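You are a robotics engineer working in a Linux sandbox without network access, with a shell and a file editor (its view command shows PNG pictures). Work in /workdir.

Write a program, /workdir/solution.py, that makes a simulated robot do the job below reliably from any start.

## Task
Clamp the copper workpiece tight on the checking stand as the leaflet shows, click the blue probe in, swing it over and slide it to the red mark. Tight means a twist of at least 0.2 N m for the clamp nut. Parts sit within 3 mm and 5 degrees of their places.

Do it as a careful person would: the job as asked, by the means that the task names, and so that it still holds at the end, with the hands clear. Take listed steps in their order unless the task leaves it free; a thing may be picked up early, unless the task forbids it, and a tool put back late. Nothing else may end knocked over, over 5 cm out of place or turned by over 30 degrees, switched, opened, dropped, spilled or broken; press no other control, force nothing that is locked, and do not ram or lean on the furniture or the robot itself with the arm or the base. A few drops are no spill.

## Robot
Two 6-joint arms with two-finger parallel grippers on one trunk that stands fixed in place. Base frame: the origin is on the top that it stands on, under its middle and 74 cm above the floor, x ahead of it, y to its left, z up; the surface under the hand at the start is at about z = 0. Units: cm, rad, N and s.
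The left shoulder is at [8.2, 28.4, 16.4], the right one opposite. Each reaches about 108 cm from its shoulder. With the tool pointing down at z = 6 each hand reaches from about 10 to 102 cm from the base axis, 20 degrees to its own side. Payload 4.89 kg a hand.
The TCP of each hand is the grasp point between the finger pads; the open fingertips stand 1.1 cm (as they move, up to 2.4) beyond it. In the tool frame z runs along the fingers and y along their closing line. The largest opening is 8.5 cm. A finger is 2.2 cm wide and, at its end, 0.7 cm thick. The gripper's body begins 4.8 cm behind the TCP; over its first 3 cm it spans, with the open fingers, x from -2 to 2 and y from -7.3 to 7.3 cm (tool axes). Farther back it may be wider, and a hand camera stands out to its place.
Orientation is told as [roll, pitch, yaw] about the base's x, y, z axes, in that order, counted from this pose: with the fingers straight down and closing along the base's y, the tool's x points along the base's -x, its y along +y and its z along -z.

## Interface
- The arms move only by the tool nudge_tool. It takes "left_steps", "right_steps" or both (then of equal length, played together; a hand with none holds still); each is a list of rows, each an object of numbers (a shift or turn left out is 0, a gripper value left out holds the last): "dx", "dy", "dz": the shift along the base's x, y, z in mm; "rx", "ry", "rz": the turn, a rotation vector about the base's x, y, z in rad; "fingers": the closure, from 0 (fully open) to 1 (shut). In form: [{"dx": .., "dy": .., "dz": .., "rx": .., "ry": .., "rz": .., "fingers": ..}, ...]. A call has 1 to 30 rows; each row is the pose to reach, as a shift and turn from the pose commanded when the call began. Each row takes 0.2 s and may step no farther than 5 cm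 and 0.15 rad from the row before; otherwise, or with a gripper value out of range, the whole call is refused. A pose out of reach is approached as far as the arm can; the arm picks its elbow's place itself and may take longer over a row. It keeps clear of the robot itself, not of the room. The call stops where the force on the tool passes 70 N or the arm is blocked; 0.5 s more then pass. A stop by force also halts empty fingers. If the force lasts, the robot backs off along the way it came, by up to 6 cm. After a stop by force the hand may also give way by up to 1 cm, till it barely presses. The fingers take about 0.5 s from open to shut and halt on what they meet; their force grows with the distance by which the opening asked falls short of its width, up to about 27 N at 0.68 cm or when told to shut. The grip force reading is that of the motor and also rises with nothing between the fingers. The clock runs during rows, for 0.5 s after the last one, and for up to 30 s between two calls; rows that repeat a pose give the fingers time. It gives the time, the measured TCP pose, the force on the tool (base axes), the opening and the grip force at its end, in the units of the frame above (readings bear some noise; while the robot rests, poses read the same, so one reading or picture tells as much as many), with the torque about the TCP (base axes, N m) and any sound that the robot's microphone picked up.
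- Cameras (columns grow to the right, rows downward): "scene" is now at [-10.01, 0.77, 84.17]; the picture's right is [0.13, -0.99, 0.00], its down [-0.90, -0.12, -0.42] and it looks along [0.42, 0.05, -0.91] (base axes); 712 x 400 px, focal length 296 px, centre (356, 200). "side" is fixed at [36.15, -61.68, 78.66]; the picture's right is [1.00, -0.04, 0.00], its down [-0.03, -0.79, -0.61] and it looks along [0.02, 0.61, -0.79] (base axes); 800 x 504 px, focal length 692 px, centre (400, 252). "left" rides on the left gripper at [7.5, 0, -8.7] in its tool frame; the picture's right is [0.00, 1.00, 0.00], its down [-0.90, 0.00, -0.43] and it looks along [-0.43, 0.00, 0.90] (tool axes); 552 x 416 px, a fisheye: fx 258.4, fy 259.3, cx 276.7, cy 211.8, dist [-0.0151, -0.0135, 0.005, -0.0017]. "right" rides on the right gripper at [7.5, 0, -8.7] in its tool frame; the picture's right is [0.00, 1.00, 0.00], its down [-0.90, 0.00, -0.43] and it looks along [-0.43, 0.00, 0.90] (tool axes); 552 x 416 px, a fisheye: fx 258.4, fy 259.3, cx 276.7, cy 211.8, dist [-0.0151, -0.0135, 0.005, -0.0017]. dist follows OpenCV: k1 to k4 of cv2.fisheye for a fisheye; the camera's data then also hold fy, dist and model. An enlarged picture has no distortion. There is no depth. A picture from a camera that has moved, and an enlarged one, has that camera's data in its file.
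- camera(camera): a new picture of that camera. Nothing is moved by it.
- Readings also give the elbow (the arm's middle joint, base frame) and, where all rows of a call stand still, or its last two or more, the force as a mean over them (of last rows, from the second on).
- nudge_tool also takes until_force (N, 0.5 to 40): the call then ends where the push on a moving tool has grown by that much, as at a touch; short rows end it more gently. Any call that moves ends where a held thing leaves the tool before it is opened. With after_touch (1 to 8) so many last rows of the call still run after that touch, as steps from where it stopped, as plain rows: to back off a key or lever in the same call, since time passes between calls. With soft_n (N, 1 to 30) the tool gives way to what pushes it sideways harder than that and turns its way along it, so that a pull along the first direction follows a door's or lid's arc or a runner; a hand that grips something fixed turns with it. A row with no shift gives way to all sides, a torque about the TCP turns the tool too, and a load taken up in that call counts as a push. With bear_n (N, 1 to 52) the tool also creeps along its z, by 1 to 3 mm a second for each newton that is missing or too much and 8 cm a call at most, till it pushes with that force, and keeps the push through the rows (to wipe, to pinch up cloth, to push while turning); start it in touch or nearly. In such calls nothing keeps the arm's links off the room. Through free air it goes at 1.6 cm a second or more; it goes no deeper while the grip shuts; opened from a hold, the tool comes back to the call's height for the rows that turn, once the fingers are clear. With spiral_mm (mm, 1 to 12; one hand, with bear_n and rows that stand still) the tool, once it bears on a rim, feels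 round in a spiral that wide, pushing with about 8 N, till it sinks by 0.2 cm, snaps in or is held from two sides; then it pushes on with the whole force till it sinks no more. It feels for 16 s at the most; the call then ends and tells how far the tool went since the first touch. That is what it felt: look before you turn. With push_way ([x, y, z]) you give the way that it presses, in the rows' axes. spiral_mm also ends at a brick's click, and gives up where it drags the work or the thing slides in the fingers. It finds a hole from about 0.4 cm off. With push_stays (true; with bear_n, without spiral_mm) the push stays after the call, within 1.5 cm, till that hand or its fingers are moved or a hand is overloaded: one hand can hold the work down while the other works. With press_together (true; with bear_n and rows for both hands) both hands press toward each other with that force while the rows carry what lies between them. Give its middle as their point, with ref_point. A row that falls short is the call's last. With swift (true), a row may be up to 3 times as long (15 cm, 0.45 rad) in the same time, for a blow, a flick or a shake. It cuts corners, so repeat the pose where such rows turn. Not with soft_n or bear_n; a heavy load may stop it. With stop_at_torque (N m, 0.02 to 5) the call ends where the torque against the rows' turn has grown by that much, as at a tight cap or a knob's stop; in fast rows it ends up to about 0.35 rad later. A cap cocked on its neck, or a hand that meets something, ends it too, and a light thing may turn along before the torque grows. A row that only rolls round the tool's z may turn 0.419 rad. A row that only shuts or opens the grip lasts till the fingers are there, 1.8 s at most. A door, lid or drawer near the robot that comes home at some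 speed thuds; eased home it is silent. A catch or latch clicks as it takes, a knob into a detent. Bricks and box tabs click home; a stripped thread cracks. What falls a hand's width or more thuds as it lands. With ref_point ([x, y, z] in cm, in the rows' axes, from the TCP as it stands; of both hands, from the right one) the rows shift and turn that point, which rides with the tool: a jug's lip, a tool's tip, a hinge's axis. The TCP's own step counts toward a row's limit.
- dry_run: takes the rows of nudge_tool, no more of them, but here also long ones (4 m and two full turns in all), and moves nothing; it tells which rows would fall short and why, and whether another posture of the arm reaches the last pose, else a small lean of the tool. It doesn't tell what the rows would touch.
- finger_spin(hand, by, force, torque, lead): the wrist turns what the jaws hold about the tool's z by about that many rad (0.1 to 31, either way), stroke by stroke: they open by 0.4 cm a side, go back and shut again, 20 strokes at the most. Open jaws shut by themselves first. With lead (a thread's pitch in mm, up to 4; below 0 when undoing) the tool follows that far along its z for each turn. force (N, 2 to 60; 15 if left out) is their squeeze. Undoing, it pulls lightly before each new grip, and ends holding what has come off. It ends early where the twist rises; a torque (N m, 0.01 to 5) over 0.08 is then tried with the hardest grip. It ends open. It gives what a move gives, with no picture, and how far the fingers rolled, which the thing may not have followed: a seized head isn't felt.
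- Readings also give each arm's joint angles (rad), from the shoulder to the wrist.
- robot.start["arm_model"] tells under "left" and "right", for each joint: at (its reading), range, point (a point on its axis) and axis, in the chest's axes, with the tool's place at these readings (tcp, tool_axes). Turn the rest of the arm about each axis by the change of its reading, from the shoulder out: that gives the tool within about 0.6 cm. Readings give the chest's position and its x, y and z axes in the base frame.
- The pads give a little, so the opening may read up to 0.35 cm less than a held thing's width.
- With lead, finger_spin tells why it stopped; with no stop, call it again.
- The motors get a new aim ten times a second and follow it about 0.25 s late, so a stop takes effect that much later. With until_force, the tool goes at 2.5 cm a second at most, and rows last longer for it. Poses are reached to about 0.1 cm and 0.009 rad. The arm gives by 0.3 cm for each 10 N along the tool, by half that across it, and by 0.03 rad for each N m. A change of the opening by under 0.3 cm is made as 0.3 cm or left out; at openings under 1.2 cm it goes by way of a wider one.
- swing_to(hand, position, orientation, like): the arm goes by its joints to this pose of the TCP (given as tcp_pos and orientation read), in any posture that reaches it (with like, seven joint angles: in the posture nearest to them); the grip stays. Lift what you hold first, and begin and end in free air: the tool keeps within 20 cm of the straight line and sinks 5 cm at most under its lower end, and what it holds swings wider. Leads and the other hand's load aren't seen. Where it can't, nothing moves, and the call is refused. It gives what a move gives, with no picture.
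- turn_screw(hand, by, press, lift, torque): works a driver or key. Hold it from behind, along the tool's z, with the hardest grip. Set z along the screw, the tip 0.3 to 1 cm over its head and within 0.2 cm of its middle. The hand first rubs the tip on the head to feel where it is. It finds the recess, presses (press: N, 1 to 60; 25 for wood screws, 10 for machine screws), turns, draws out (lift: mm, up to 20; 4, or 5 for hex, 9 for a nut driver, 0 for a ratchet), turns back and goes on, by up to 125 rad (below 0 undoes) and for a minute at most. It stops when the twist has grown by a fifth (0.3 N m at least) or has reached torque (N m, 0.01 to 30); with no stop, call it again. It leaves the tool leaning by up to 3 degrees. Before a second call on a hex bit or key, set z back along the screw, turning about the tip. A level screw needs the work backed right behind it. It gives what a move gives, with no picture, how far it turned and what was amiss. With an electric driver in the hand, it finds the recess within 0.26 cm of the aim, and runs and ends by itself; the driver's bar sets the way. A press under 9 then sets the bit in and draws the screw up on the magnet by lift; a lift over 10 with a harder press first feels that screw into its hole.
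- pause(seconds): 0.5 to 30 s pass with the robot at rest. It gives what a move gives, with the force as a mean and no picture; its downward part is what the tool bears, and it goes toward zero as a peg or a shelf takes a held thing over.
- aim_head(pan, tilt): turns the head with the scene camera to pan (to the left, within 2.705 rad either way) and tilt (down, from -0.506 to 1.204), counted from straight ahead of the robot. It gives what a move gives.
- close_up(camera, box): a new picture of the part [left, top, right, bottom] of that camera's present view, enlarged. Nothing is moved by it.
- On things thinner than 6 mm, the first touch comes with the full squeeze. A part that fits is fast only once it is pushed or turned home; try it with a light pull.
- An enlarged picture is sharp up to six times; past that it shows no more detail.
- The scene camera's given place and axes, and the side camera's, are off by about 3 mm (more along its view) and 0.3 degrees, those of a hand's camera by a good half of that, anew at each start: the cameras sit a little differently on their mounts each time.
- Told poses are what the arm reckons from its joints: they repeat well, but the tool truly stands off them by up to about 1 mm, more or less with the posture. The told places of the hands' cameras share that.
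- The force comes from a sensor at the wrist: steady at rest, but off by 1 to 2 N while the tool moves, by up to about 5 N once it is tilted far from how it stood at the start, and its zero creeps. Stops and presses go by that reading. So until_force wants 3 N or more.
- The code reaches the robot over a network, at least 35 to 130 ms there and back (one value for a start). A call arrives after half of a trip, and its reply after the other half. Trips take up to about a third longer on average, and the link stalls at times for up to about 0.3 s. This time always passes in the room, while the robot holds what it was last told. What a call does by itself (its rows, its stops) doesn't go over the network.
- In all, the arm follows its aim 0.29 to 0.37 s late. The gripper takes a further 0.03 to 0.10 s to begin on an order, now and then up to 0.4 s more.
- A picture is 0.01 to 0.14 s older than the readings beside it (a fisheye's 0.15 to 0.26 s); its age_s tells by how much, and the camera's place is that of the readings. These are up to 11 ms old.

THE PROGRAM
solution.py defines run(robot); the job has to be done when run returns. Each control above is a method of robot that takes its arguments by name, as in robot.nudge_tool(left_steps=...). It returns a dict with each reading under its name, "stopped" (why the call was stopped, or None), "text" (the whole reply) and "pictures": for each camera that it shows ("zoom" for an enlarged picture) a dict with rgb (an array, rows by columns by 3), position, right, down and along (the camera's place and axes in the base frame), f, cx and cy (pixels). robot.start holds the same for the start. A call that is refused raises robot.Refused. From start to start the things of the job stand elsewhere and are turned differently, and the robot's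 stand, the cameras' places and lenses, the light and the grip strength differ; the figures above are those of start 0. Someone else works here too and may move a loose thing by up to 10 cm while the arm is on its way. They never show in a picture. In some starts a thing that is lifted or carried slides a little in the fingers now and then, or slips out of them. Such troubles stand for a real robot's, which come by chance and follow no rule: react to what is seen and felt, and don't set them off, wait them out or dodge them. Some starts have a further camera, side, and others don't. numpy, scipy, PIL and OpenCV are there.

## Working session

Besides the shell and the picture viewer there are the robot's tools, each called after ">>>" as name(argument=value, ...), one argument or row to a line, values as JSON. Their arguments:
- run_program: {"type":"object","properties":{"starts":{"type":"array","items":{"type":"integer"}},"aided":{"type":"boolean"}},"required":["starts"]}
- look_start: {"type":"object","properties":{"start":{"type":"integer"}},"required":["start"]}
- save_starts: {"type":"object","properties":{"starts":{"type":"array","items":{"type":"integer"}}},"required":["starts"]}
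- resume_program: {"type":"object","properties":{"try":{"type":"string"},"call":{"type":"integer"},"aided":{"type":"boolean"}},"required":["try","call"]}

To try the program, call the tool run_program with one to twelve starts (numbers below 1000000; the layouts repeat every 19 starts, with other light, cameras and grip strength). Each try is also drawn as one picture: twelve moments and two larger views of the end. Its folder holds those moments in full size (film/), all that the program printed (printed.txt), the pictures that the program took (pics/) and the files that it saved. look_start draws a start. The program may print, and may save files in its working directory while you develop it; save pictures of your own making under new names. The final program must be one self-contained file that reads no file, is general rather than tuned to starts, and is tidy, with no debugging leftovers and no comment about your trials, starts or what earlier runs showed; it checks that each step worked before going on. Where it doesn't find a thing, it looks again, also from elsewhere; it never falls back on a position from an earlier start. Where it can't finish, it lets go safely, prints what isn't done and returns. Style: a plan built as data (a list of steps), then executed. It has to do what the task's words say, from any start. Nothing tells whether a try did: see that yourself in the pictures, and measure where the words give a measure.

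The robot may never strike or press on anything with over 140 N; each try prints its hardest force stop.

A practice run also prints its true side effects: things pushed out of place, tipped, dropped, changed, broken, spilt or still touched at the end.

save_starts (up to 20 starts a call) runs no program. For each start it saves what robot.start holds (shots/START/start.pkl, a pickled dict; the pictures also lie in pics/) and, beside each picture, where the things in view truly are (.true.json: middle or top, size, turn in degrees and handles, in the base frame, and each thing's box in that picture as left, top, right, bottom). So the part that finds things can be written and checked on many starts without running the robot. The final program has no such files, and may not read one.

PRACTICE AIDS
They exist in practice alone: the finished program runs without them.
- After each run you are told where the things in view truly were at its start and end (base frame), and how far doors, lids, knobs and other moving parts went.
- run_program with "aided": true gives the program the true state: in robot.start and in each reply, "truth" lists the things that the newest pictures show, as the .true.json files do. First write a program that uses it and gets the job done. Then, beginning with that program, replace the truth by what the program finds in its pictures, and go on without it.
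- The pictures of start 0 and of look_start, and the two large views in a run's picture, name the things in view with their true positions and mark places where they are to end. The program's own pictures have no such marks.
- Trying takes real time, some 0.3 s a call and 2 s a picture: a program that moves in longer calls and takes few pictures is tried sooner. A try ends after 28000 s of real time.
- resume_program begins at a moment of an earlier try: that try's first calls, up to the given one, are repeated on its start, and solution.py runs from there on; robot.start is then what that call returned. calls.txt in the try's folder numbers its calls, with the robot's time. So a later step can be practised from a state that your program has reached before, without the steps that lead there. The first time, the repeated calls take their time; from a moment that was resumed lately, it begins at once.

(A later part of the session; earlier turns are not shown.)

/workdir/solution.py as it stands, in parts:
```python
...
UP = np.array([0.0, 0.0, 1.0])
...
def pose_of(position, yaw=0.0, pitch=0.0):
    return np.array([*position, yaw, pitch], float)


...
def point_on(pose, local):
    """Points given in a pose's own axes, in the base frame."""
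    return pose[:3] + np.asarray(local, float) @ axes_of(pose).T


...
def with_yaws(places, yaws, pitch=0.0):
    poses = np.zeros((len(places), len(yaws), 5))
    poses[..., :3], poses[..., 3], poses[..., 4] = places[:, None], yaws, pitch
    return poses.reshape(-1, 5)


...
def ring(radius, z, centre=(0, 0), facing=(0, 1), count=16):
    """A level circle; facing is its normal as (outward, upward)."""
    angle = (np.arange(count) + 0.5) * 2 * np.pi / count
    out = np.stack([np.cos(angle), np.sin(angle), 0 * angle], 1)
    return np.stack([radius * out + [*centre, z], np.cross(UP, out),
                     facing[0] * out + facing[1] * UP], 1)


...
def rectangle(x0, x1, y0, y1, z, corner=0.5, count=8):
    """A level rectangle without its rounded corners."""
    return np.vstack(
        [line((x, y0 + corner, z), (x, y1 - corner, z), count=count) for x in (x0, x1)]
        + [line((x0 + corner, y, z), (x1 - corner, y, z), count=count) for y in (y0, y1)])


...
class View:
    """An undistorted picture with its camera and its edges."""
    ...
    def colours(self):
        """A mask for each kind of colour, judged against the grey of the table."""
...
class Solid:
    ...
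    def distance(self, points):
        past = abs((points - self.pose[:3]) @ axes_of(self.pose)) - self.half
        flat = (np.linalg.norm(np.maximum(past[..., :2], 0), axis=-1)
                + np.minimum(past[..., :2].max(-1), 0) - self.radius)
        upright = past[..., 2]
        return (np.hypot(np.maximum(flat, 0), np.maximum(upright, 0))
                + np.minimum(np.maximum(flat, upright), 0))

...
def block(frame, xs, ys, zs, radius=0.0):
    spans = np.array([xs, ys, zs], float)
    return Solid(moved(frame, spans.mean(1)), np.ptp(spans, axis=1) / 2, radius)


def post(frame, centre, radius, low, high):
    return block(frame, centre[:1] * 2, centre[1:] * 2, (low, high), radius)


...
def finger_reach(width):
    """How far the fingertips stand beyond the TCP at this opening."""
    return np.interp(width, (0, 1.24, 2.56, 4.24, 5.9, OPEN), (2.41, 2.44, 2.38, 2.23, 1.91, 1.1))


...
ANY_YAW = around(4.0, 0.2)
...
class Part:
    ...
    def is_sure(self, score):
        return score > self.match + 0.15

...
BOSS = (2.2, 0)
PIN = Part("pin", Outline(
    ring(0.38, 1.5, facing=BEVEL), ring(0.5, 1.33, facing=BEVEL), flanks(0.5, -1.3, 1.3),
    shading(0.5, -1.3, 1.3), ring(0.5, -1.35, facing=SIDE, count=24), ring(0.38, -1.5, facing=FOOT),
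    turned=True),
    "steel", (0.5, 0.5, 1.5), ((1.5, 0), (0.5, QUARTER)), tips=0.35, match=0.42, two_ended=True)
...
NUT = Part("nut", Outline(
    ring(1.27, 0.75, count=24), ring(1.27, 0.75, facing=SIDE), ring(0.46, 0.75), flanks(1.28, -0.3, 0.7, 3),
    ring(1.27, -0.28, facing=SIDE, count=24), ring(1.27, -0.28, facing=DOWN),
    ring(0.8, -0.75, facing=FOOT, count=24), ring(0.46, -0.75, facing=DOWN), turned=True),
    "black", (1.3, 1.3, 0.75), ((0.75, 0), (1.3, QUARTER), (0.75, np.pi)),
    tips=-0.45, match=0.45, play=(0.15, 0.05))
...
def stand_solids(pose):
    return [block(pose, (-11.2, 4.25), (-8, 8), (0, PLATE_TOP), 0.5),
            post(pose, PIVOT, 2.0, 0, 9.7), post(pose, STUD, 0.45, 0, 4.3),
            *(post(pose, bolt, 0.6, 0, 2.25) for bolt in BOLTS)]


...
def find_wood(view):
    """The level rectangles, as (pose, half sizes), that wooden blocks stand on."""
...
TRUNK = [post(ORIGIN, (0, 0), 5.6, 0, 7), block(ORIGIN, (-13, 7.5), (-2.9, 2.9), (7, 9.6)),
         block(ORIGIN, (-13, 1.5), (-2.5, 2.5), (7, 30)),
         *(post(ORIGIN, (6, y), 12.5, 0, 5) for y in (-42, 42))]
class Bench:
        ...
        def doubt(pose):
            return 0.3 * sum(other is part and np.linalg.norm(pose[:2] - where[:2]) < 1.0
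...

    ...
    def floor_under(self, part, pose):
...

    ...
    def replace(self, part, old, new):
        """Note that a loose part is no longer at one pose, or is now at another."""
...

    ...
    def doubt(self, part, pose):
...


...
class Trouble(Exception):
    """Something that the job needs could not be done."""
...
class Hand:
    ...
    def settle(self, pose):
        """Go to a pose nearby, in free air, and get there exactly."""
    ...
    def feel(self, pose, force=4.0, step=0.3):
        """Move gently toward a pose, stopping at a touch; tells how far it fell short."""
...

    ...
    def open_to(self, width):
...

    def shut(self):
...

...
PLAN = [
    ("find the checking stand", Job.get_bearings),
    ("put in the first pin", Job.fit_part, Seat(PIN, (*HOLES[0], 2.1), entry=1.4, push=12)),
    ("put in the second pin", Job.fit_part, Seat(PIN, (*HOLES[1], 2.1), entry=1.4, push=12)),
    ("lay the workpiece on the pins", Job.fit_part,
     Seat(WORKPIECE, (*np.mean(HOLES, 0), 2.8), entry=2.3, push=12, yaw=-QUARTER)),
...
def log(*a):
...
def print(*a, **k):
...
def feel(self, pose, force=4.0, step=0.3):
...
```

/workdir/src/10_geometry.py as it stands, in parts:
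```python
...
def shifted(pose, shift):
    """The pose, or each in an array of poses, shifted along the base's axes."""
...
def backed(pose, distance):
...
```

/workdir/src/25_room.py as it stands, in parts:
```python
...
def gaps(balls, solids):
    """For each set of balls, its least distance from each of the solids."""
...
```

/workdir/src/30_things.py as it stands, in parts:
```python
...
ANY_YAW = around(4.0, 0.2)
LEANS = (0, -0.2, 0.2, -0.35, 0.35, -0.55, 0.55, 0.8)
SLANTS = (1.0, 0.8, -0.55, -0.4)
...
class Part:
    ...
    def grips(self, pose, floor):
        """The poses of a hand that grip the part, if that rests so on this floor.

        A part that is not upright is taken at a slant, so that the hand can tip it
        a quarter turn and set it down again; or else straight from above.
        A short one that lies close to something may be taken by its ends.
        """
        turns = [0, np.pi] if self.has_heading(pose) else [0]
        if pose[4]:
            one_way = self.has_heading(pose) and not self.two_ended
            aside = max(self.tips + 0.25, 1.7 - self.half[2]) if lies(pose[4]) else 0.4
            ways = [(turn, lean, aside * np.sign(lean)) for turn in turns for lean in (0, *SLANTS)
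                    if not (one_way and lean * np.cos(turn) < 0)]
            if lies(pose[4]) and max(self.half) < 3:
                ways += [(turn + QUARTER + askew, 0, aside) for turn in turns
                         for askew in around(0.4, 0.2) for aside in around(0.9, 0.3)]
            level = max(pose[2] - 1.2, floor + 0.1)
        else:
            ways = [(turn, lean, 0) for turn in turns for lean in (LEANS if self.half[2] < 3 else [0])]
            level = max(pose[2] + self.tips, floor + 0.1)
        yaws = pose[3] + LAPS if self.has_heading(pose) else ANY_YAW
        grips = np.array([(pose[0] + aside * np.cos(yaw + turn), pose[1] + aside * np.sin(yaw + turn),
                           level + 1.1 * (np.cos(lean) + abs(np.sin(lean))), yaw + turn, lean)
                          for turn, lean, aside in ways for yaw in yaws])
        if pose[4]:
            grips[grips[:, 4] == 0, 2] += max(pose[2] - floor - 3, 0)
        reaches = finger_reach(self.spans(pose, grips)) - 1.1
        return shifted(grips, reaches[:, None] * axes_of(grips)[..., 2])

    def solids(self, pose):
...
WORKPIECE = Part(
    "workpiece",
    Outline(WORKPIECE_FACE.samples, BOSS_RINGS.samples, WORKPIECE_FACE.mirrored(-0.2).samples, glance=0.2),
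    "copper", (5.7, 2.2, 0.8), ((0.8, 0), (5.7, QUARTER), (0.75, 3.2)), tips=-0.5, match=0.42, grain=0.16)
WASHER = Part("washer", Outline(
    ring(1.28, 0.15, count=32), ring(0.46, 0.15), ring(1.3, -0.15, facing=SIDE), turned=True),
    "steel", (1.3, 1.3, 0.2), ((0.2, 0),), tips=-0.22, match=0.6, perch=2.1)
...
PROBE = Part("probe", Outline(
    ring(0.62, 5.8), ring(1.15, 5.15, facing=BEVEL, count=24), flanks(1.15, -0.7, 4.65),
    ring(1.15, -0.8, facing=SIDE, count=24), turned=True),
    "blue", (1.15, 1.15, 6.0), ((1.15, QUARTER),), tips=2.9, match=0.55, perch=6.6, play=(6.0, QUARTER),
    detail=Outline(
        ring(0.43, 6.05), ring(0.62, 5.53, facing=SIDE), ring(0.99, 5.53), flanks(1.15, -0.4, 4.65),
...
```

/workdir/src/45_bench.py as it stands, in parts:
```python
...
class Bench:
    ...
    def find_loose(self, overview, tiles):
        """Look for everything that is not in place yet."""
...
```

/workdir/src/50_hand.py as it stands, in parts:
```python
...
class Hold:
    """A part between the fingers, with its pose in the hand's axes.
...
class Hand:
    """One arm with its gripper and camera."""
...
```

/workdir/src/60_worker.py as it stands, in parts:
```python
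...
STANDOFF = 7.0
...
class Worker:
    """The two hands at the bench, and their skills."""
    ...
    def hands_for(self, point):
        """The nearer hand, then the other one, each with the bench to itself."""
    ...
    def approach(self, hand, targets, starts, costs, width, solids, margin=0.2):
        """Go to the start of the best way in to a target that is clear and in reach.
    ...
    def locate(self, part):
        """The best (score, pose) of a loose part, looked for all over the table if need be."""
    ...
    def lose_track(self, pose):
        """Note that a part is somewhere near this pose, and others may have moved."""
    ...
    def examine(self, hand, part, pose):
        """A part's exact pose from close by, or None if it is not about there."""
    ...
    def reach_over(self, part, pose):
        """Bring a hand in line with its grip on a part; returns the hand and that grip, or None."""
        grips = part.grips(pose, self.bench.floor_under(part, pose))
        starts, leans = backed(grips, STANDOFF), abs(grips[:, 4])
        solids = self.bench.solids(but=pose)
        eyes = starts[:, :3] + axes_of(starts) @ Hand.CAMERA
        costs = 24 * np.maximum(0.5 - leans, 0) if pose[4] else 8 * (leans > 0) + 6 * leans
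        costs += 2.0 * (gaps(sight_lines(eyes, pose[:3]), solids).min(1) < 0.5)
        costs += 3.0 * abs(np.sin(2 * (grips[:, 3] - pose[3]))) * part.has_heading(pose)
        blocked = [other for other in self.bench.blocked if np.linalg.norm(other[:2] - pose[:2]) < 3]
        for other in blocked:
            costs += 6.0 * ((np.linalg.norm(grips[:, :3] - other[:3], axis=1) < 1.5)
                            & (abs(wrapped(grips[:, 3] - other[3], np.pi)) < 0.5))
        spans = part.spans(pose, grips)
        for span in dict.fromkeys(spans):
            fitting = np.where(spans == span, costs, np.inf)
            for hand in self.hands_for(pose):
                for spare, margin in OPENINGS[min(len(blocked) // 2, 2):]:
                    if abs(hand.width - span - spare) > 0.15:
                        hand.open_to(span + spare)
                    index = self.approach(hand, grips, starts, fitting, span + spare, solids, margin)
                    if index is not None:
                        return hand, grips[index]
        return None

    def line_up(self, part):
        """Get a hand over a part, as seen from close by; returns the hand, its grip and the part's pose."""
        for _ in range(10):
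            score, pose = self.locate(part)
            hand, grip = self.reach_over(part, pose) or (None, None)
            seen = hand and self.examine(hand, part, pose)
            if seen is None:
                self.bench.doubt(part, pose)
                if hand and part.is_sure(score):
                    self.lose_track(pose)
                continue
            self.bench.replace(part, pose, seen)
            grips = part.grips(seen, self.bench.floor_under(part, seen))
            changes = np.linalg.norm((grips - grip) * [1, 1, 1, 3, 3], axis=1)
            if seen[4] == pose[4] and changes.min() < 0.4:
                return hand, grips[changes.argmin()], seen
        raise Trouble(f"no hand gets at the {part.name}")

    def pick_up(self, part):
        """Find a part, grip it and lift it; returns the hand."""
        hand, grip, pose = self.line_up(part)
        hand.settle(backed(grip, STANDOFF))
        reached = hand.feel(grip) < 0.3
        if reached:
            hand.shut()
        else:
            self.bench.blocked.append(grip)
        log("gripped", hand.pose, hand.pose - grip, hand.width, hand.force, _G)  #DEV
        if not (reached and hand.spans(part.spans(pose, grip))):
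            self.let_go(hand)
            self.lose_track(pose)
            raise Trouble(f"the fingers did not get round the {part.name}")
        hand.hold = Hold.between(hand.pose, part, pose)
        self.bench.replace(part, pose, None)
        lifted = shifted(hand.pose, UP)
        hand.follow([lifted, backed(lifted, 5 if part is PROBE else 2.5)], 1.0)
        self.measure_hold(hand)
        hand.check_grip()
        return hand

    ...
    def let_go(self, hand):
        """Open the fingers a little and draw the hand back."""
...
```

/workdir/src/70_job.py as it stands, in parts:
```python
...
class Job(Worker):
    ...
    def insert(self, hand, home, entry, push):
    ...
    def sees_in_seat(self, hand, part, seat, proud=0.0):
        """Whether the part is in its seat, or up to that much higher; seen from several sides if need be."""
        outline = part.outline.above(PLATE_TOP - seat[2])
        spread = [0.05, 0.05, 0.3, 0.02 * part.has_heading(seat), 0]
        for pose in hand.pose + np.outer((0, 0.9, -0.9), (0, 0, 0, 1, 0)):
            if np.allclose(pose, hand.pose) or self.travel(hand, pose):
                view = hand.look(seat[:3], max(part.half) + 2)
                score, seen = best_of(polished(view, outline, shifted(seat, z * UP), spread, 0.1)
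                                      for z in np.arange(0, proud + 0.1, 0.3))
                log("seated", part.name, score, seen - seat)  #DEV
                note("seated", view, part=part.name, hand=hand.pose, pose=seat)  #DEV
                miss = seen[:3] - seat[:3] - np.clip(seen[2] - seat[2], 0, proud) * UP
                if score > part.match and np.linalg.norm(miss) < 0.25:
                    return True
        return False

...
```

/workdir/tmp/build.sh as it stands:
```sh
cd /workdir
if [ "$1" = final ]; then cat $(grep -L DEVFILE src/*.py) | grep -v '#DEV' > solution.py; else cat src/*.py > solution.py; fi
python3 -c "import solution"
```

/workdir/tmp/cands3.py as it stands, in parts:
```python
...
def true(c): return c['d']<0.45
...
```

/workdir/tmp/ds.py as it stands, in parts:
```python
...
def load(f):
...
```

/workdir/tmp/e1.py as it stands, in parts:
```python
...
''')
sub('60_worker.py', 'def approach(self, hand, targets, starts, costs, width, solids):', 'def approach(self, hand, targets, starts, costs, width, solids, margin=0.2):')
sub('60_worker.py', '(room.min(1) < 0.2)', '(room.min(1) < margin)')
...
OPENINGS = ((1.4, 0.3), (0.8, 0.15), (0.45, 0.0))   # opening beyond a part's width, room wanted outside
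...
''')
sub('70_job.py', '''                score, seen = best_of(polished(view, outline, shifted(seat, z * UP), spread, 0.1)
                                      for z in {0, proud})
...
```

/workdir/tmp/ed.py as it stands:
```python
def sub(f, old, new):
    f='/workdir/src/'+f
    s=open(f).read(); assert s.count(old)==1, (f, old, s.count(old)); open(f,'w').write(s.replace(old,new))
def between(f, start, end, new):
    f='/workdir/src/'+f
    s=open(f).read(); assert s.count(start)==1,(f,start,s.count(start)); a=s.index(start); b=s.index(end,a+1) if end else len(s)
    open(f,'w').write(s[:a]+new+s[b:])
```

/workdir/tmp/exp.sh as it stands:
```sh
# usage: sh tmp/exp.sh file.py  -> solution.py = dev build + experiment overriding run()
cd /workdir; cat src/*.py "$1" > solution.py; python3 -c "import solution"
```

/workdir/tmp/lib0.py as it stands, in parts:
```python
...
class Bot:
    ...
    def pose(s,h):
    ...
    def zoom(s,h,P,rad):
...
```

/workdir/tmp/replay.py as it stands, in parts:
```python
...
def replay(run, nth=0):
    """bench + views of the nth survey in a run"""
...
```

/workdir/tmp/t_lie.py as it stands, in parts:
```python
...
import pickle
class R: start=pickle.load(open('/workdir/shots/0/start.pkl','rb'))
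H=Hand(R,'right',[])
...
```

```bash
cd /workdir; sh tmp/build.sh; grep -h HEARD runs/048_start{1,14}/log.txt; grep -h "seated probe" runs/04[57]*/log.txt | cut -d' ' -f3- | head -20; cat > tmp/t_gap.py <<'E'
import sys; sys.path[:0]=['.','tmp']
import json,glob,numpy as np
from solution import *
for s in range(19):
    T={}
    for f in glob.glob('shots/%d/**/*.true.json'%s,recursive=True):
        d=json.load(open(f)); d=d if isinstance(d,list) else d.get('things',d)
        for t in d:
            c=t.get('centre') or t.get('middle'); T[(t['name'],tuple(c))]=t
    things={}
    for (n,c),t in T.items(): things.setdefault(n,[]).append((np.array(c),np.radians(t.get('yaw',0)),t))
    arm=things['swing arm'][0][0]; stand=pose_of((arm[0]-42.3+41.23,arm[1]+15.3-4.98,0))
    S={'plate':stand_solids(stand)[0],'wood':block(stand,(3.27-2.75,3.27+2.75),(15.48-2.75,15.48+2.75),(0,2)),'holder':post(stand,(-14.23,-18.02),3,0,4),'trunk':TRUNK[0]}
    w=things['copper test workpiece'][0]; W=pose_of(w[0],w[1])
    for k,n in enumerate(('locating pin','clamp nut')):
        for j,(c,y,t) in enumerate(things.get(n,[])): S[n[-3:]+str(j)]=post(pose_of(c*[1,1,0]),(0,0),(.5,1.3)[k],0,3)
    edge=point_on(W,rectangle(-5.7,5.7,-2.2,2.2,0,0,30)[:,0]); mid=point_on(W,[(x,y,0) for x in (-.9,.9) for y in (-2.2,2.2)])
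    g=min((S[k].distance(edge).min(),k) for k in S); m=min((S[k].distance(mid).min(),k) for k in S)
    small=[min((S[k].distance(S[q].pose[:3]*[1,1,0]+.7*UP)-S[q].radius,q,k) for k in S if k!=q) for q in S if q[:3] in('pin','nut')]
    print(s,'workpiece edge %.2f %s'%g,'| at grip %.2f %s'%m,'| small %.2f %s %s'%min(small))
E
python3 tmp/t_gap.py
```

```text
[96 145] HEARD nudge_tool ['heard: snap']
[136 199] HEARD nudge_tool ['heard: snap']
seated probe 0.97 [ 0.11  0.1  -0.11  0.    0.  ]
seated probe 0.96 [ 0.05  0.06 -0.12  0.    0.  ]
seated probe 0.94 [ 0.09  0.06 -0.08  0.    0.  ]
seated probe 0.95 [ 0.09  0.06 -0.15  0.    0.  ]
seated probe 0.95 [ 0.1   0.09 -0.13  0.    0.  ]
seated probe 1.0 [ 0.12 -0.05 -0.08  0.    0.  ]
seated probe 1.02 [ 0.08 -0.02 -0.17  0.    0.  ]
seated probe 0.99 [ 0.11 -0.07 -0.17  0.    0.  ]
seated probe 0.98 [ 0.1   0.06 -0.1   0.    0.  ]
seated probe 0.95 [ 0.12 -0.06 -0.15  0.    0.  ]
seated probe 0.93 [ 0.09  0.04 -0.11  0.    0.  ]
seated probe 0.94 [ 0.08  0.   -0.13  0.    0.  ]
seated probe 0.95 [ 0.09  0.05 -0.18  0.    0.  ]
0 workpiece edge 3.14 pin1 | at grip 4.38 plate | small 3.33 pin0 plate
1 workpiece edge 5.51 pin1 | at grip 7.21 pin1 | small 6.13 pin1 plate
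2 workpiece edge 9.48 plate | at grip 14.06 plate | small 2.79 pin1 plate
3 workpiece edge 12.07 wood | at grip 14.34 wood | small 4.55 nut0 plate
4 workpiece edge 3.23 trunk | at grip 7.40 nut0 | small 0.15 pin1 wood
5 workpiece edge 3.46 plate | at grip 4.45 plate | small 3.65 nut0 wood
6 workpiece edge 12.15 wood | at grip 16.01 pin0 | small 2.03 pin1 plate
7 workpiece edge 3.35 holder | at grip 7.38 plate | small 2.65 pin1 wood
8 workpiece edge 4.38 trunk | at grip 8.96 nut0 | small 2.03 nut0 plate
9 workpiece edge 11.28 nut0 | at grip 14.99 nut0 | small 1.18 nut0 plate
10 workpiece edge 1.53 plate | at grip 2.49 plate | small 0.58 nut0 plate
11 workpiece edge 6.20 pin0 | at grip 11.00 pin0 | small 2.08 nut0 pin1
12 workpiece edge 1.45 plate | at grip 1.77 plate | small 4.35 pin1 wood
13 workpiece edge 1.67 wood | at grip 2.41 wood | small 1.22 pin1 plate
14 workpiece edge 5.65 plate | at grip 10.07 plate | small 0.23 nut0 plate
15 workpiece edge 3.80 plate | at grip 8.57 trunk | small 0.68 nut0 plate
16 workpiece edge 3.44 pin0 | at grip 7.41 pin0 | small 3.02 pin1 plate
17 workpiece edge 5.72 pin0 | at grip 7.37 pin0 | small 2.03 pin0 plate
18 workpiece edge 8.06 trunk | at grip 12.47 trunk | small 4.13 nut0 plate
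```

```bash
cd /workdir; cat > tmp/t_mc.py <<'E'
import sys,time,pickle; sys.path[:0]=['.','tmp']
from replay import *
class R: start=pickle.load(open('shots/0/start.pkl','rb'))
H=[Hand(R,n,[]) for n in ('left','right')]
part=globals()[sys.argv[1]]; rng=np.random.default_rng(1)
for run in sys.argv[3:]:
    B,V=replay(run); B.find_loose(V[0],V[1:]); B.loose={p:f for p,f in B.loose.items() if p in (WASHER,PROBE)}
    S=B.solids(); print(run,B.stand,B.leaflet,[ (w.pose[:2],w.half) for w in B.wood])
    bad=n=near=0
    while n<int(sys.argv[2]):
        pose=pose_of((rng.uniform(10,57),rng.uniform(-20,33),part.rests[0][0]),rng.uniform(-3.14,3.14)*(part is WORKPIECE))
        balls=Hold(part,pose,0).balls()
        if part is not WORKPIECE: balls=np.array([[*pose[:2],z,part.half[1]] for z in (.5,2*part.half[2]-part.half[1])])
        g=gaps(balls,S[1:]).min()
        if g<.1: continue
        n+=1
        if g>7: continue
        grips=part.grips(pose,0); starts=backed(grips,STANDOFF); ok=False; best=-9
        for spare,margin in OPENINGS[::-1]:
            for h in H:
                room=np.min([gaps(h.balls(shifted(grips,s*(starts-grips)[:,:3]+.25*UP),2*part.half[1]+spare),S) for s in (0,.15,.3,.5,.75,1)],0)
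                r=room.min(1); best=max(best,r.max())
                if r.max()>=margin: ok=True; break
            if ok: break
        if not ok: bad+=1; k=room[r.argmax()].argmin(); print('  none',pose[[0,1,3]],'gap %.2f best %.2f'%(g,best),'solid',S[k].pose[:3],flush=True)
    print(part.name,bad,'of',n)
E
(OMP_NUM_THREADS=1 timeout 550 python3 tmp/t_mc.py PIN 500 045_start200 > tmp/o1.txt 2>&1 &  (OMP_NUM_THREADS=1 timeout 250 python3 tmp/t_mc.py WORKPIECE 500 045_start200; OMP_NUM_THREADS=1 timeout 280 python3 tmp/t_mc.py NUT 400 045_start200 ) > tmp/o2.txt 2>&1; wait); cat tmp/o1.txt tmp/o2.txt
```

```text
045_start200 [41.22 -4.88  0.    0.    0.  ] [ 49.95 -17.3    0.    -0.02   0.  ] [(array([44.6, 10.5]), (np.float64(2.8000000000000003), np.float64(2.7), 1.1)), (array([27.9, 13.2]), (np.float64(5.1000000000000005), np.float64(2.0), 1.6)), (array([ 27.8, -23.4]), (np.float64(2.9000000000000004), np.float64(2.5), 1.6))]
  none [13.53 31.03  0.  ] gap 0.31 best -0.28 solid [ 6.  42.   2.5]
  none [ 28.13 -18.95  -0.  ] gap 0.48 best -0.00 solid [ 26.98 -22.97   2.3 ]
  none [ 41.7  -16.69   0.  ] gap 2.81 best -0.24 solid [ 39.53 -16.49   7.8 ]
  none [12.19 30.4  -0.  ] gap 0.15 best -0.49 solid [ 6.  42.   2.5]
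  none [ 41.16 -16.65   0.  ] gap 2.77 best -0.25 solid [ 39.53 -16.49   7.8 ]
  none [ 42.92 -16.96   0.  ] gap 3.08 best -1.07 solid [ 39.53 -16.49   7.8 ]
  none [ 40.97 -17.18   0.  ] gap 3.30 best -0.20 solid [ 39.53 -16.49   7.8 ]
  none [56.56  4.96  0.  ] gap 0.50 best -0.33 solid [ 62.14 -17.57  10.18]
pin 8 of 500
045_start200 [41.22 -4.88  0.    0.    0.  ] [ 49.95 -17.3    0.    -0.02   0.  ] [(array([44.6, 10.5]), (np.float64(2.8000000000000003), np.float64(2.7), 1.1)), (array([27.9, 13.2]), (np.float64(5.1000000000000005), np.float64(2.0), 1.6)), (array([ 27.8, -23.4]), (np.float64(2.9000000000000004), np.float64(2.5), 1.6))]
  none [22.77 10.55  1.92] gap 0.38 best -0.13 solid [27.9 13.2  0. ]
  none [47.21 15.79 -0.49] gap 0.55 best -0.17 solid [44.6 10.5  0. ]
  none [24.23 19.85 -2.13] gap 0.39 best -0.31 solid [27.9 13.2  0. ]
  none [48.93 15.   -0.58] gap 0.43 best -0.05 solid [44.6 10.5  0. ]
  none [ 41.16 -16.65   0.02] gap 0.97 best -0.49 solid [37.74 -4.88  1.  ]
  none [32.75 15.76  1.84] gap 0.22 best -0.30 solid [27.9 13.2  0. ]
  none [43.96 16.44 -3.09] gap 0.86 best -0.05 solid [44.6 10.5  0. ]
  none [30.01 20.82  3.12] gap 0.32 best -0.20 solid [27.9 13.2  0. ]
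  none [41.54 15.69  0.52] gap 0.48 best -0.18 solid [44.6 10.5  0. ]
  none [30.31 21.12 -0.6 ] gap 0.74 best -0.09 solid [27.9 13.2  0. ]
  none [54.06  8.7   3.09] gap 1.03 best -0.03 solid [ 62.14 -17.57  10.18]
  none [22.86 10.04  1.74] gap 0.55 best -0.20 solid [27.9 13.2  0. ]
  none [ 32.59 -16.14  -0.14] gap 0.32 best -0.57 solid [37.74 -4.88  1.  ]
  none [56.45  9.27  0.43] gap 0.85 best -0.34 solid [ 62.14 -17.57  10.18]
  none [ 40.31 -19.72   0.91] gap 0.50 best -0.80 solid [ 42.54 -16.99   7.72]
  none [12.25 28.21 -2.53] gap 0.21 best -1.13 solid [ 6.  42.   2.5]
  none [ 42.51 -19.25  -2.58] gap 0.66 best -1.52 solid [ 42.54 -16.99   7.72]
  none [49.58 12.06 -1.36] gap 0.12 best -0.20 solid [44.53 10.51  2.1 ]
workpiece 18 of 500
045_start200 [41.22 -4.88  0.    0.    0.  ] [ 49.95 -17.3    0.    -0.02   0.  ] [(array([44.6, 10.5]), (np.float64(2.8000000000000003), np.float64(2.7), 1.1)), (array([27.9, 13.2]), (np.float64(5.1000000000000005), np.float64(2.0), 1.6)), (array([ 27.8, -23.4]), (np.float64(2.9000000000000004), np.float64(2.5), 1.6))]
  none [ 41.7  -16.69   0.  ] gap 2.01 best -0.17 solid [ 39.53 -16.49   7.8 ]
  none [ 42.92 -16.96   0.  ] gap 2.28 best -0.66 solid [ 42.54 -16.99   7.72]
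nut 2 of 400
```

```bash
cd /workdir; cat > tmp/t_w2.py <<'E'
import sys,time; sys.path[:0]=['.','tmp']
from ds import *
from solution import *
ims=[]
for run in sorted(glob.glob('runs/04[2-8]_*')):
    F=[f for f in sorted(glob.glob(run+'/pics/*zoom.png')) if json.load(open(f[:-4]+'.json'))['position'][2]>70]
    if len(F)<2: continue
    v=View(load(F[1])); W=find_wood(v)
    print(run[5:],[(p[:2].round(0).tolist(),(2*h).round(1).tolist()) for p,h in W])
    if len(W)!=2 and len(ims)<4:
        im=v.picture['rgb'][...,::-1].copy(); m=im.copy(); m[v.colours['wood']>0]=(0,255,0); ims+=[im,m]
if ims: cv2.imwrite('tmp/m.png',cv2.resize(np.vstack([np.hstack([cv2.resize(i,(800,560)) for i in ims[k:k+2]]) for k in range(0,len(ims),2)]),None,fx=1,fy=1))
E
OMP_NUM_THREADS=1 timeout 500 python3 tmp/t_w2.py
```

```text
042_start57 [([45.0, 10.0], [5.6, 5.4]), ([28.0, 13.0], [10.0, 3.8]), ([28.0, -23.0], [5.8, 5.2])]
042_start59 [([44.0, 10.0], [5.8, 5.4]), ([27.0, 13.0], [10.0, 3.8]), ([28.0, -24.0], [6.2, 5.2])]
042_start60 [([45.0, 10.0], [5.6, 5.2]), ([28.0, 13.0], [10.0, 4.0]), ([28.0, -24.0], [6.0, 5.0])]
042_start62 [([39.0, 16.0], [5.6, 5.2]), ([23.0, 18.0], [10.0, 3.8]), ([23.0, -18.0], [5.6, 4.8])]
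043_start57 [([45.0, 10.0], [5.6, 5.4]), ([28.0, 13.0], [10.0, 3.8]), ([28.0, -23.0], [5.8, 5.2])]
043_start59 [([44.0, 10.0], [5.8, 5.4]), ([28.0, 13.0], [10.0, 4.0]), ([28.0, -24.0], [6.2, 5.0])]
043_start61 [([44.0, 10.0], [5.6, 5.4]), ([27.0, 13.0], [10.0, 4.0]), ([27.0, -24.0], [5.8, 4.8])]
043_start62 [([39.0, 16.0], [5.6, 5.4]), ([23.0, 18.0], [10.0, 3.8]), ([23.0, -18.0], [5.6, 4.8])]
044_start59 [([44.0, 10.0], [5.8, 5.0]), ([27.0, 13.0], [10.2, 3.8]), ([28.0, -24.0], [6.2, 5.0])]
044_start62 [([39.0, 16.0], [5.6, 5.2]), ([23.0, 18.0], [10.0, 3.8]), ([23.0, -18.0], [5.6, 4.8])]
044_start64 [([44.0, 10.0], [5.6, 5.4]), ([28.0, 13.0], [10.2, 3.8]), ([28.0, -24.0], [5.8, 5.2])]
044_start65 [([45.0, 6.0], [5.6, 5.4]), ([28.0, 8.0], [10.0, 3.8]), ([28.0, -29.0], [6.2, 5.0])]
045_start200 [([44.0, 10.0], [5.8, 5.4]), ([28.0, 13.0], [10.2, 4.0]), ([27.0, -24.0], [6.0, 5.0])]
045_start201 [([45.0, 11.0], [5.6, 5.2]), ([28.0, 13.0], [10.2, 4.0]), ([28.0, -23.0], [5.9, 4.9])]
045_start202 [([44.0, 11.0], [5.8, 5.4]), ([28.0, 14.0], [10.2, 4.0]), ([27.0, -23.0], [6.0, 5.0])]
045_start203 [([35.0, 15.0], [5.6, 5.4]), ([18.0, 18.0], [10.0, 4.0]), ([18.0, -19.0], [5.8, 4.6])]
045_start204 [([45.0, 11.0], [5.8, 5.4]), ([28.0, 13.0], [10.0, 3.8]), ([28.0, -23.0], [5.8, 5.2])]
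045_start205 [([40.0, 6.0], [5.6, 5.4]), ([23.0, 8.0], [10.0, 3.6]), ([23.0, -28.0], [6.2, 5.0])]
045_start206 [([45.0, 10.0], [5.6, 5.4]), ([28.0, 12.0], [10.2, 4.0]), ([28.0, -24.0], [5.8, 5.0])]
045_start207 [([44.0, 10.0], [5.8, 5.2]), ([28.0, 13.0], [10.0, 3.8]), ([28.0, -24.0], [6.0, 5.0])]
045_start208 [([40.0, 6.0], [5.6, 5.4]), ([23.0, 8.0], [10.0, 3.8]), ([23.0, -28.0], [6.0, 4.8])]
045_start209 [([44.0, 10.0], [5.6, 5.4]), ([27.0, 12.0], [10.0, 3.8]), ([27.0, -24.0], [5.8, 5.0])]
045_start210 [([45.0, 6.0], [5.6, 5.4]), ([28.0, 9.0], [10.0, 3.8]), ([28.0, -28.0], [6.0, 4.9])]
045_start211 [([45.0, 10.0], [5.6, 5.6]), ([28.0, 13.0], [10.0, 4.0]), ([28.0, -23.0], [5.8, 5.0])]
047_start200 [([44.0, 10.0], [5.8, 5.4]), ([28.0, 13.0], [10.2, 4.0]), ([27.0, -24.0], [6.0, 5.0])]
047_start202 [([44.0, 11.0], [5.8, 5.4]), ([28.0, 14.0], [10.2, 4.0]), ([27.0, -23.0], [6.0, 5.0])]
047_start203 [([35.0, 15.0], [5.8, 5.4]), ([18.0, 18.0], [10.2, 4.0]), ([18.0, -19.0], [5.8, 4.6])]
048_start1 [([44.0, 5.0], [5.8, 5.4]), ([28.0, 8.0], [3.9, 9.9]), ([28.0, -29.0], [6.2, 5.0])]
048_start14 [([44.0, 11.0], [5.6, 5.4]), ([28.0, 14.0], [10.0, 4.0]), ([28.0, -23.0], [6.0, 5.0])]
048_start2 [([44.0, 10.0], [5.8, 5.2]), ([28.0, 12.0], [10.0, 4.0]), ([28.0, -24.0], [6.0, 5.2])]
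```

View /workdir/tmp/m.png

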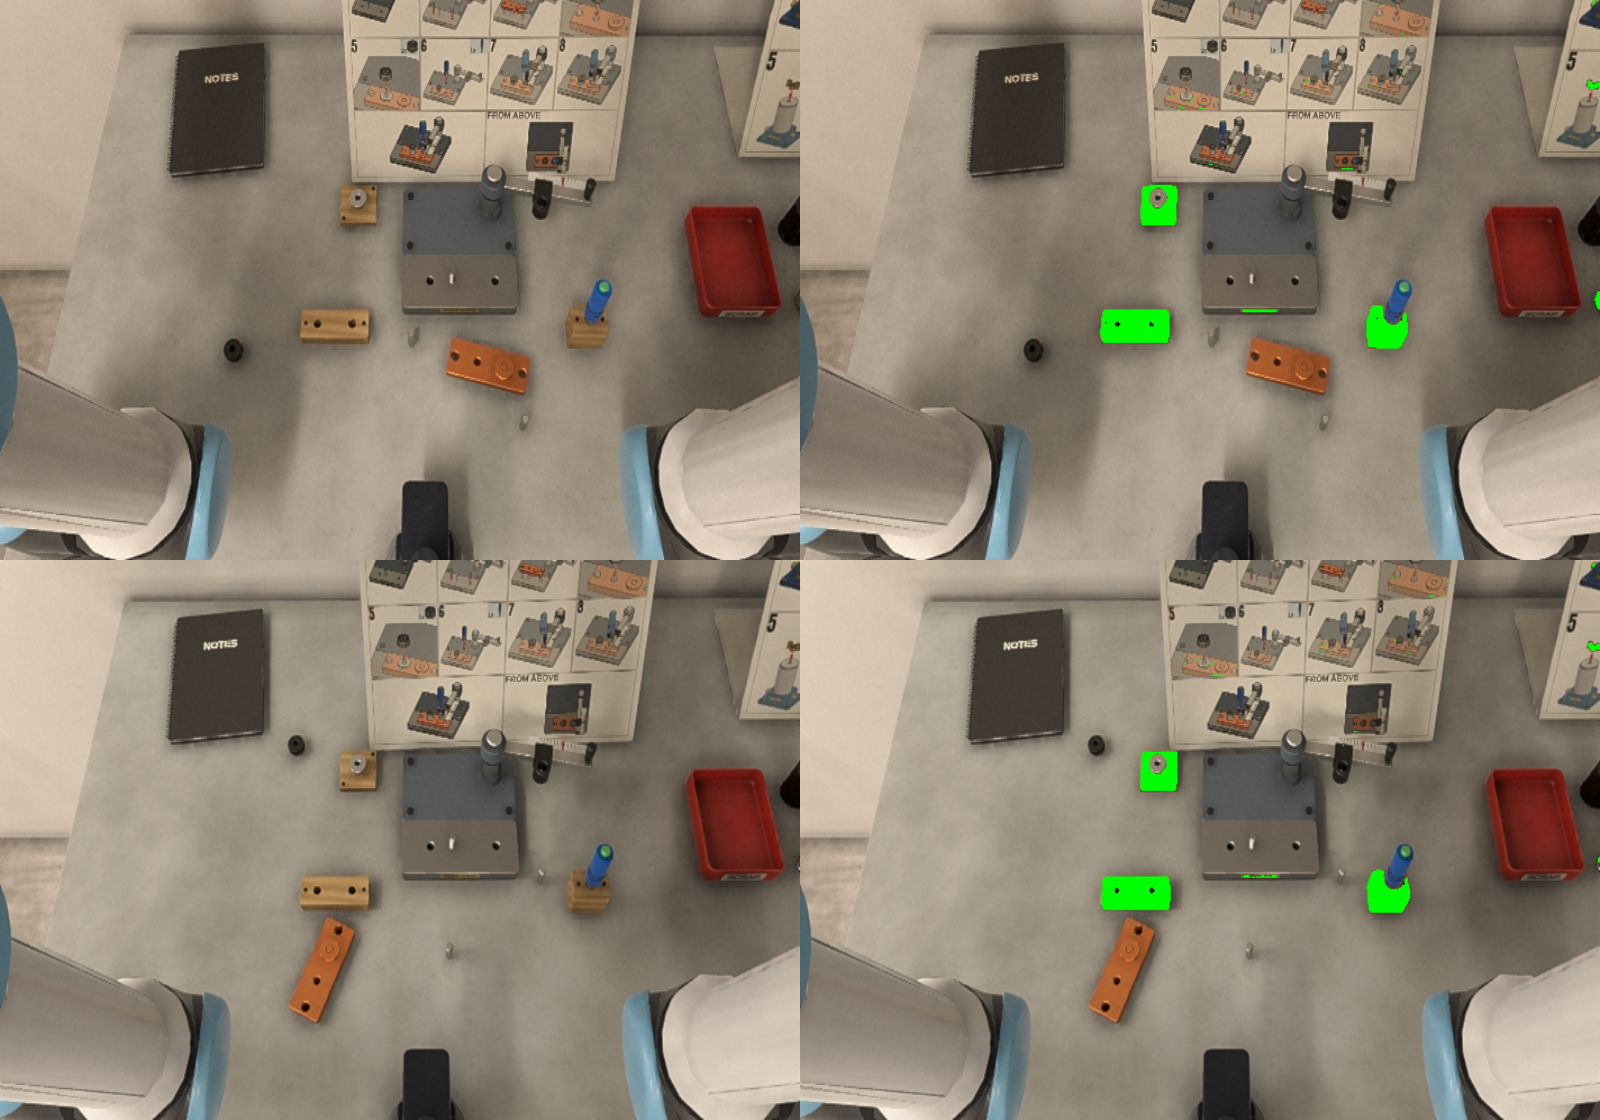

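```bash
cd /workdir; cat > tmp/e3.py <<'E'
import sys; sys.path.insert(0,'tmp')
from ed import *
sub('30_things.py','LEANS = (0, -0.2, 0.2, -0.35, 0.35, -0.55, 0.55, 0.8)','LEANS = (0, -0.2, 0.2, -0.35, 0.35, -0.55, 0.55, 0.8, 1.0, 1.15)')
sub('30_things.py','''            ways = [(turn, lean, 0) for turn in turns for lean in (LEANS if self.half[2] < 3 else [0])]
''','''            ways = [(turn, 0, aside) for turn in turns for aside in (0, -0.7, 0.7)]
            ways += [(turn, lean, 0) for turn in turns for lean in LEANS[1:] if self.half[2] < 3]
''')
sub('70_job.py','np.linalg.norm(miss) < 0.25','np.linalg.norm(miss) < 0.24 + 0.02 * part.half[2]')
E
python3 tmp/e3.py; sh tmp/build.sh; sed -i 's/; print(run,B.stand.*//' tmp/t_mc.py
(OMP_NUM_THREADS=1 timeout 550 python3 tmp/t_mc.py PIN 1000 045_start200 > tmp/o1.txt 2>&1 &  (OMP_NUM_THREADS=1 timeout 250 python3 tmp/t_mc.py WORKPIECE 500 045_start200; OMP_NUM_THREADS=1 timeout 280 python3 tmp/t_mc.py NUT 800 045_start200 ) > tmp/o2.txt 2>&1; wait); cat tmp/o1.txt tmp/o2.txt
```

```text
  none [ 41.7  -16.69   0.  ] gap 2.81 best -0.22 solid [ 39.53 -16.49   7.8 ]
  none [ 41.16 -16.65   0.  ] gap 2.77 best -0.04 solid [ 39.53 -16.49   7.8 ]
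  none [ 42.92 -16.96   0.  ] gap 3.08 best -0.45 solid [ 39.53 -16.49   7.8 ]
  none [ 40.97 -17.18   0.  ] gap 3.30 best 0.02 solid [42.99 -9.8   4.85]
  none [56.56  4.96  0.  ] gap 0.50 best -0.33 solid [ 62.14 -17.57  10.18]
  none [ 44.26 -19.33   0.  ] gap 4.02 best -0.16 solid [ 42.54 -16.99   7.72]
  none [ 42.86 -19.16   0.  ] gap 3.88 best -0.92 solid [ 42.54 -16.99   7.72]
  none [ 42.03 -18.52   0.  ] gap 3.81 best -0.60 solid [ 42.54 -16.99   7.72]
  none [ 39.6  -18.98  -0.  ] gap 3.99 best -0.14 solid [ 39.53 -16.49   7.8 ]
  none [ 42.69 -16.12  -0.  ] gap 2.24 best -0.52 solid [ 41.7  -16.88   7.8 ]
  none [ 40.31 -19.72   0.  ] gap 4.00 best -0.39 solid [ 39.53 -16.49   7.8 ]
  none [ 43.05 -18.21   0.  ] gap 3.82 best -0.84 solid [ 42.54 -16.99   7.72]
  none [ 42.51 -19.25  -0.  ] gap 3.90 best -0.79 solid [ 42.54 -16.99   7.72]
  none [ 42.86 -16.8   -0.  ] gap 2.92 best -0.44 solid [ 39.53 -16.49   7.8 ]
  none [ 43.13 -14.83   0.  ] gap 0.95 best -0.79 solid [ 42.54 -16.99   7.72]
pin 15 of 1000
  none [22.77 10.55  1.92] gap 0.38 best -0.13 solid [27.9 13.2  0. ]
  none [47.21 15.79 -0.49] gap 0.55 best -0.17 solid [44.6 10.5  0. ]
  none [24.23 19.85 -2.13] gap 0.39 best -0.31 solid [27.9 13.2  0. ]
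  none [48.93 15.   -0.58] gap 0.43 best -0.05 solid [44.6 10.5  0. ]
  none [ 41.16 -16.65   0.02] gap 0.97 best -0.49 solid [37.74 -4.88  1.  ]
  none [32.75 15.76  1.84] gap 0.22 best -0.30 solid [27.9 13.2  0. ]
  none [43.96 16.44 -3.09] gap 0.86 best -0.05 solid [44.6 10.5  0. ]
  none [30.01 20.82  3.12] gap 0.32 best -0.20 solid [27.9 13.2  0. ]
  none [41.54 15.69  0.52] gap 0.48 best -0.18 solid [44.6 10.5  0. ]
  none [30.31 21.12 -0.6 ] gap 0.74 best -0.09 solid [27.9 13.2  0. ]
  none [54.06  8.7   3.09] gap 1.03 best -0.03 solid [ 62.14 -17.57  10.18]
  none [22.86 10.04  1.74] gap 0.55 best -0.20 solid [27.9 13.2  0. ]
  none [ 32.59 -16.14  -0.14] gap 0.32 best -0.57 solid [37.74 -4.88  1.  ]
  none [56.45  9.27  0.43] gap 0.85 best -0.34 solid [ 62.14 -17.57  10.18]
  none [12.25 28.21 -2.53] gap 0.21 best -1.07 solid [ 6.  42.   2.5]
  none [ 42.51 -19.25  -2.58] gap 0.66 best -0.97 solid [ 42.54 -16.99   7.72]
  none [49.58 12.06 -1.36] gap 0.12 best -0.20 solid [44.53 10.51  2.1 ]
workpiece 17 of 500
  none [ 41.7  -16.69   0.  ] gap 2.01 best -0.17 solid [ 39.53 -16.49   7.8 ]
  none [ 42.92 -16.96   0.  ] gap 2.28 best -0.22 solid [ 26.98 -22.97   6.6 ]
  none [ 38.31 -15.34   0.  ] gap 0.66 best -0.22 solid [37.74 -4.88  1.  ]
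  none [ 42.86 -19.16   0.  ] gap 4.48 best -0.51 solid [ 62.14 -17.57  10.18]
  none [ 42.03 -18.52   0.  ] gap 3.84 best -0.20 solid [ 42.54 -16.99   7.72]
  none [ 42.69 -16.12  -0.  ] gap 1.44 best -0.12 solid [37.74 -4.88  1.  ]
  none [ 43.05 -18.21   0.  ] gap 3.53 best -0.57 solid [ 39.53 -16.49   7.8 ]
  none [ 40.9  -15.33   0.  ] gap 0.65 best -0.59 solid [37.74 -4.88  1.  ]
  none [ 42.51 -19.25  -0.  ] gap 4.57 best -0.39 solid [ 42.54 -16.99   7.72]
  none [ 42.86 -16.8   -0.  ] gap 2.12 best -0.12 solid [ 26.98 -22.97   6.6 ]
nut 10 of 800
```

```bash
cd /workdir; cat > tmp/e4.py <<'E'
import sys; sys.path.insert(0,'tmp')
from ed import *
sub('60_worker.py','''        costs = 24 * np.maximum(0.5 - leans, 0) if pose[4] else 8 * (leans > 0) + 6 * leans
''','''        off_centre = np.linalg.norm(grips[:, :2] - pose[:2], axis=1) > 0.01
        costs = 24 * np.maximum(0.5 - leans, 0) if pose[4] else 8 * off_centre + 6 * leans
''')
between('60_worker.py','    def line_up(self, part):','    def pick_up','''    def drag_clear(self, pose):
        """Take the workpiece by its boss and draw it away from what is beside it; tells whether."""
        def on_boss(place):
            return with_yaws(point_on(place, [(*BOSS, 0.48 + finger_reach(2.8))]), ANY_YAW)

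        def room(shift):
            body = Hold(WORKPIECE, shifted(pose, shift), 0).balls()
            return min(gaps(body, solids[1:]).min(), 3)

        solids, grips = self.bench.solids(but=pose), on_boss(pose)
        way = max(ring(2.5, 0)[:, 0], key=lambda way: sum(room(share * way) for share in (0.3, 0.6, 1)))
        for hand in self.hands_for(pose):
            hand.open_to(3.8)
            index = self.approach(hand, grips, backed(grips, STANDOFF), 0, 3.8, solids)
            seen = None if index is None else self.examine(hand, WORKPIECE, pose)
            if seen is not None and np.linalg.norm(on_boss(seen)[index] - grips[index]) < 0.5:
                hand.settle(backed(on_boss(seen)[index], STANDOFF))
                if hand.feel(on_boss(seen)[index]) < 0.3:
                    hand.shut()
                    hand.feel(shifted(hand.pose, way), 15)
                log("dragged", way, hand.pose - grips[index], hand.width, hand.force)  #DEV
                self.let_go(hand)
                self.lose_track(pose)
                return True
        return False

    def line_up(self, part):
        """Get a hand over a part, as seen from close by; returns the hand, its grip and the part's pose."""
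        for _ in range(10):
            score, pose = self.locate(part)
            hand, grip = self.reach_over(part, pose) or (None, None)
            if not hand and part is WORKPIECE and not pose[4] and self.drag_clear(pose):
                continue
            seen = hand and self.examine(hand, part, pose)
            if seen is None:
                self.bench.doubt(part, pose)
                if hand and part.is_sure(score):
                    self.lose_track(pose)
                continue
            self.bench.replace(part, pose, seen)
            grips = part.grips(seen, self.bench.floor_under(part, seen))
            weights, expected = np.array([1, 1, 1, 3, 3]), shifted(grip, seen[:3] - pose[:3])
            alike = grips[np.linalg.norm((grips - expected) * weights, axis=1).argmin()]
            if seen[4] == pose[4] and np.linalg.norm((alike - grip) * weights) < 0.4:
                return hand, alike, seen
        raise Trouble(f"no hand gets at the {part.name}")

''')
E
python3 tmp/e4.py; cat > tmp/x_drag.py <<'E'

_reach_over = Worker.reach_over
_once = []
def reach_over(self, part, pose):
    if part is WORKPIECE and not _once:
        _once.append(1)
        return None
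    return _reach_over(self, part, pose)
Worker.reach_over = reach_over
_run = run
def run(robot):
    del PLAN[4:-1]
    _run(robot)
E
sh tmp/exp.sh tmp/x_drag.py; python3 - <<'E'
import sys; sys.path[:0]=['/workdir']
from solution import *
for P in (PIN,NUT,WORKPIECE,WASHER,PROBE):
    p=pose_of((30,0,P.rests[0][0] if P is not PROBE else 6.6)); g=P.grips(p,0)
    d=np.linalg.norm(g[:,:2]-p[:2],axis=1); print(P.name,len(g),sorted(set(zip(g[:,4].round(2).tolist(),d.round(2).tolist()))))
E
```

```text
pin 492 [(-0.55, 0.7), (-0.35, 0.46), (-0.2, 0.27), (0.0, 0.0), (0.0, 0.7), (0.2, 0.27), (0.35, 0.46), (0.55, 0.7), (0.8, 0.96), (1.0, 1.12), (1.15, 1.22)]
nut 492 [(-0.55, 0.67), (-0.35, 0.44), (-0.2, 0.25), (0.0, 0.0), (0.0, 0.7), (0.2, 0.25), (0.35, 0.44), (0.55, 0.67), (0.8, 0.92), (1.0, 1.07), (1.15, 1.17)]
workpiece 72 [(-0.55, 0.57), (-0.35, 0.38), (-0.2, 0.22), (0.0, 0.0), (0.0, 0.7), (0.2, 0.22), (0.35, 0.38), (0.55, 0.57), (0.8, 0.79), (1.0, 0.92), (1.15, 1.0)]
washer 492 [(-0.55, 0.67), (-0.35, 0.44), (-0.2, 0.25), (0.0, 0.0), (0.0, 0.7), (0.2, 0.25), (0.35, 0.44), (0.55, 0.67), (0.8, 0.92), (1.0, 1.07), (1.15, 1.17)]
probe 123 [(0.0, 0.0), (0.0, 0.7)]
```

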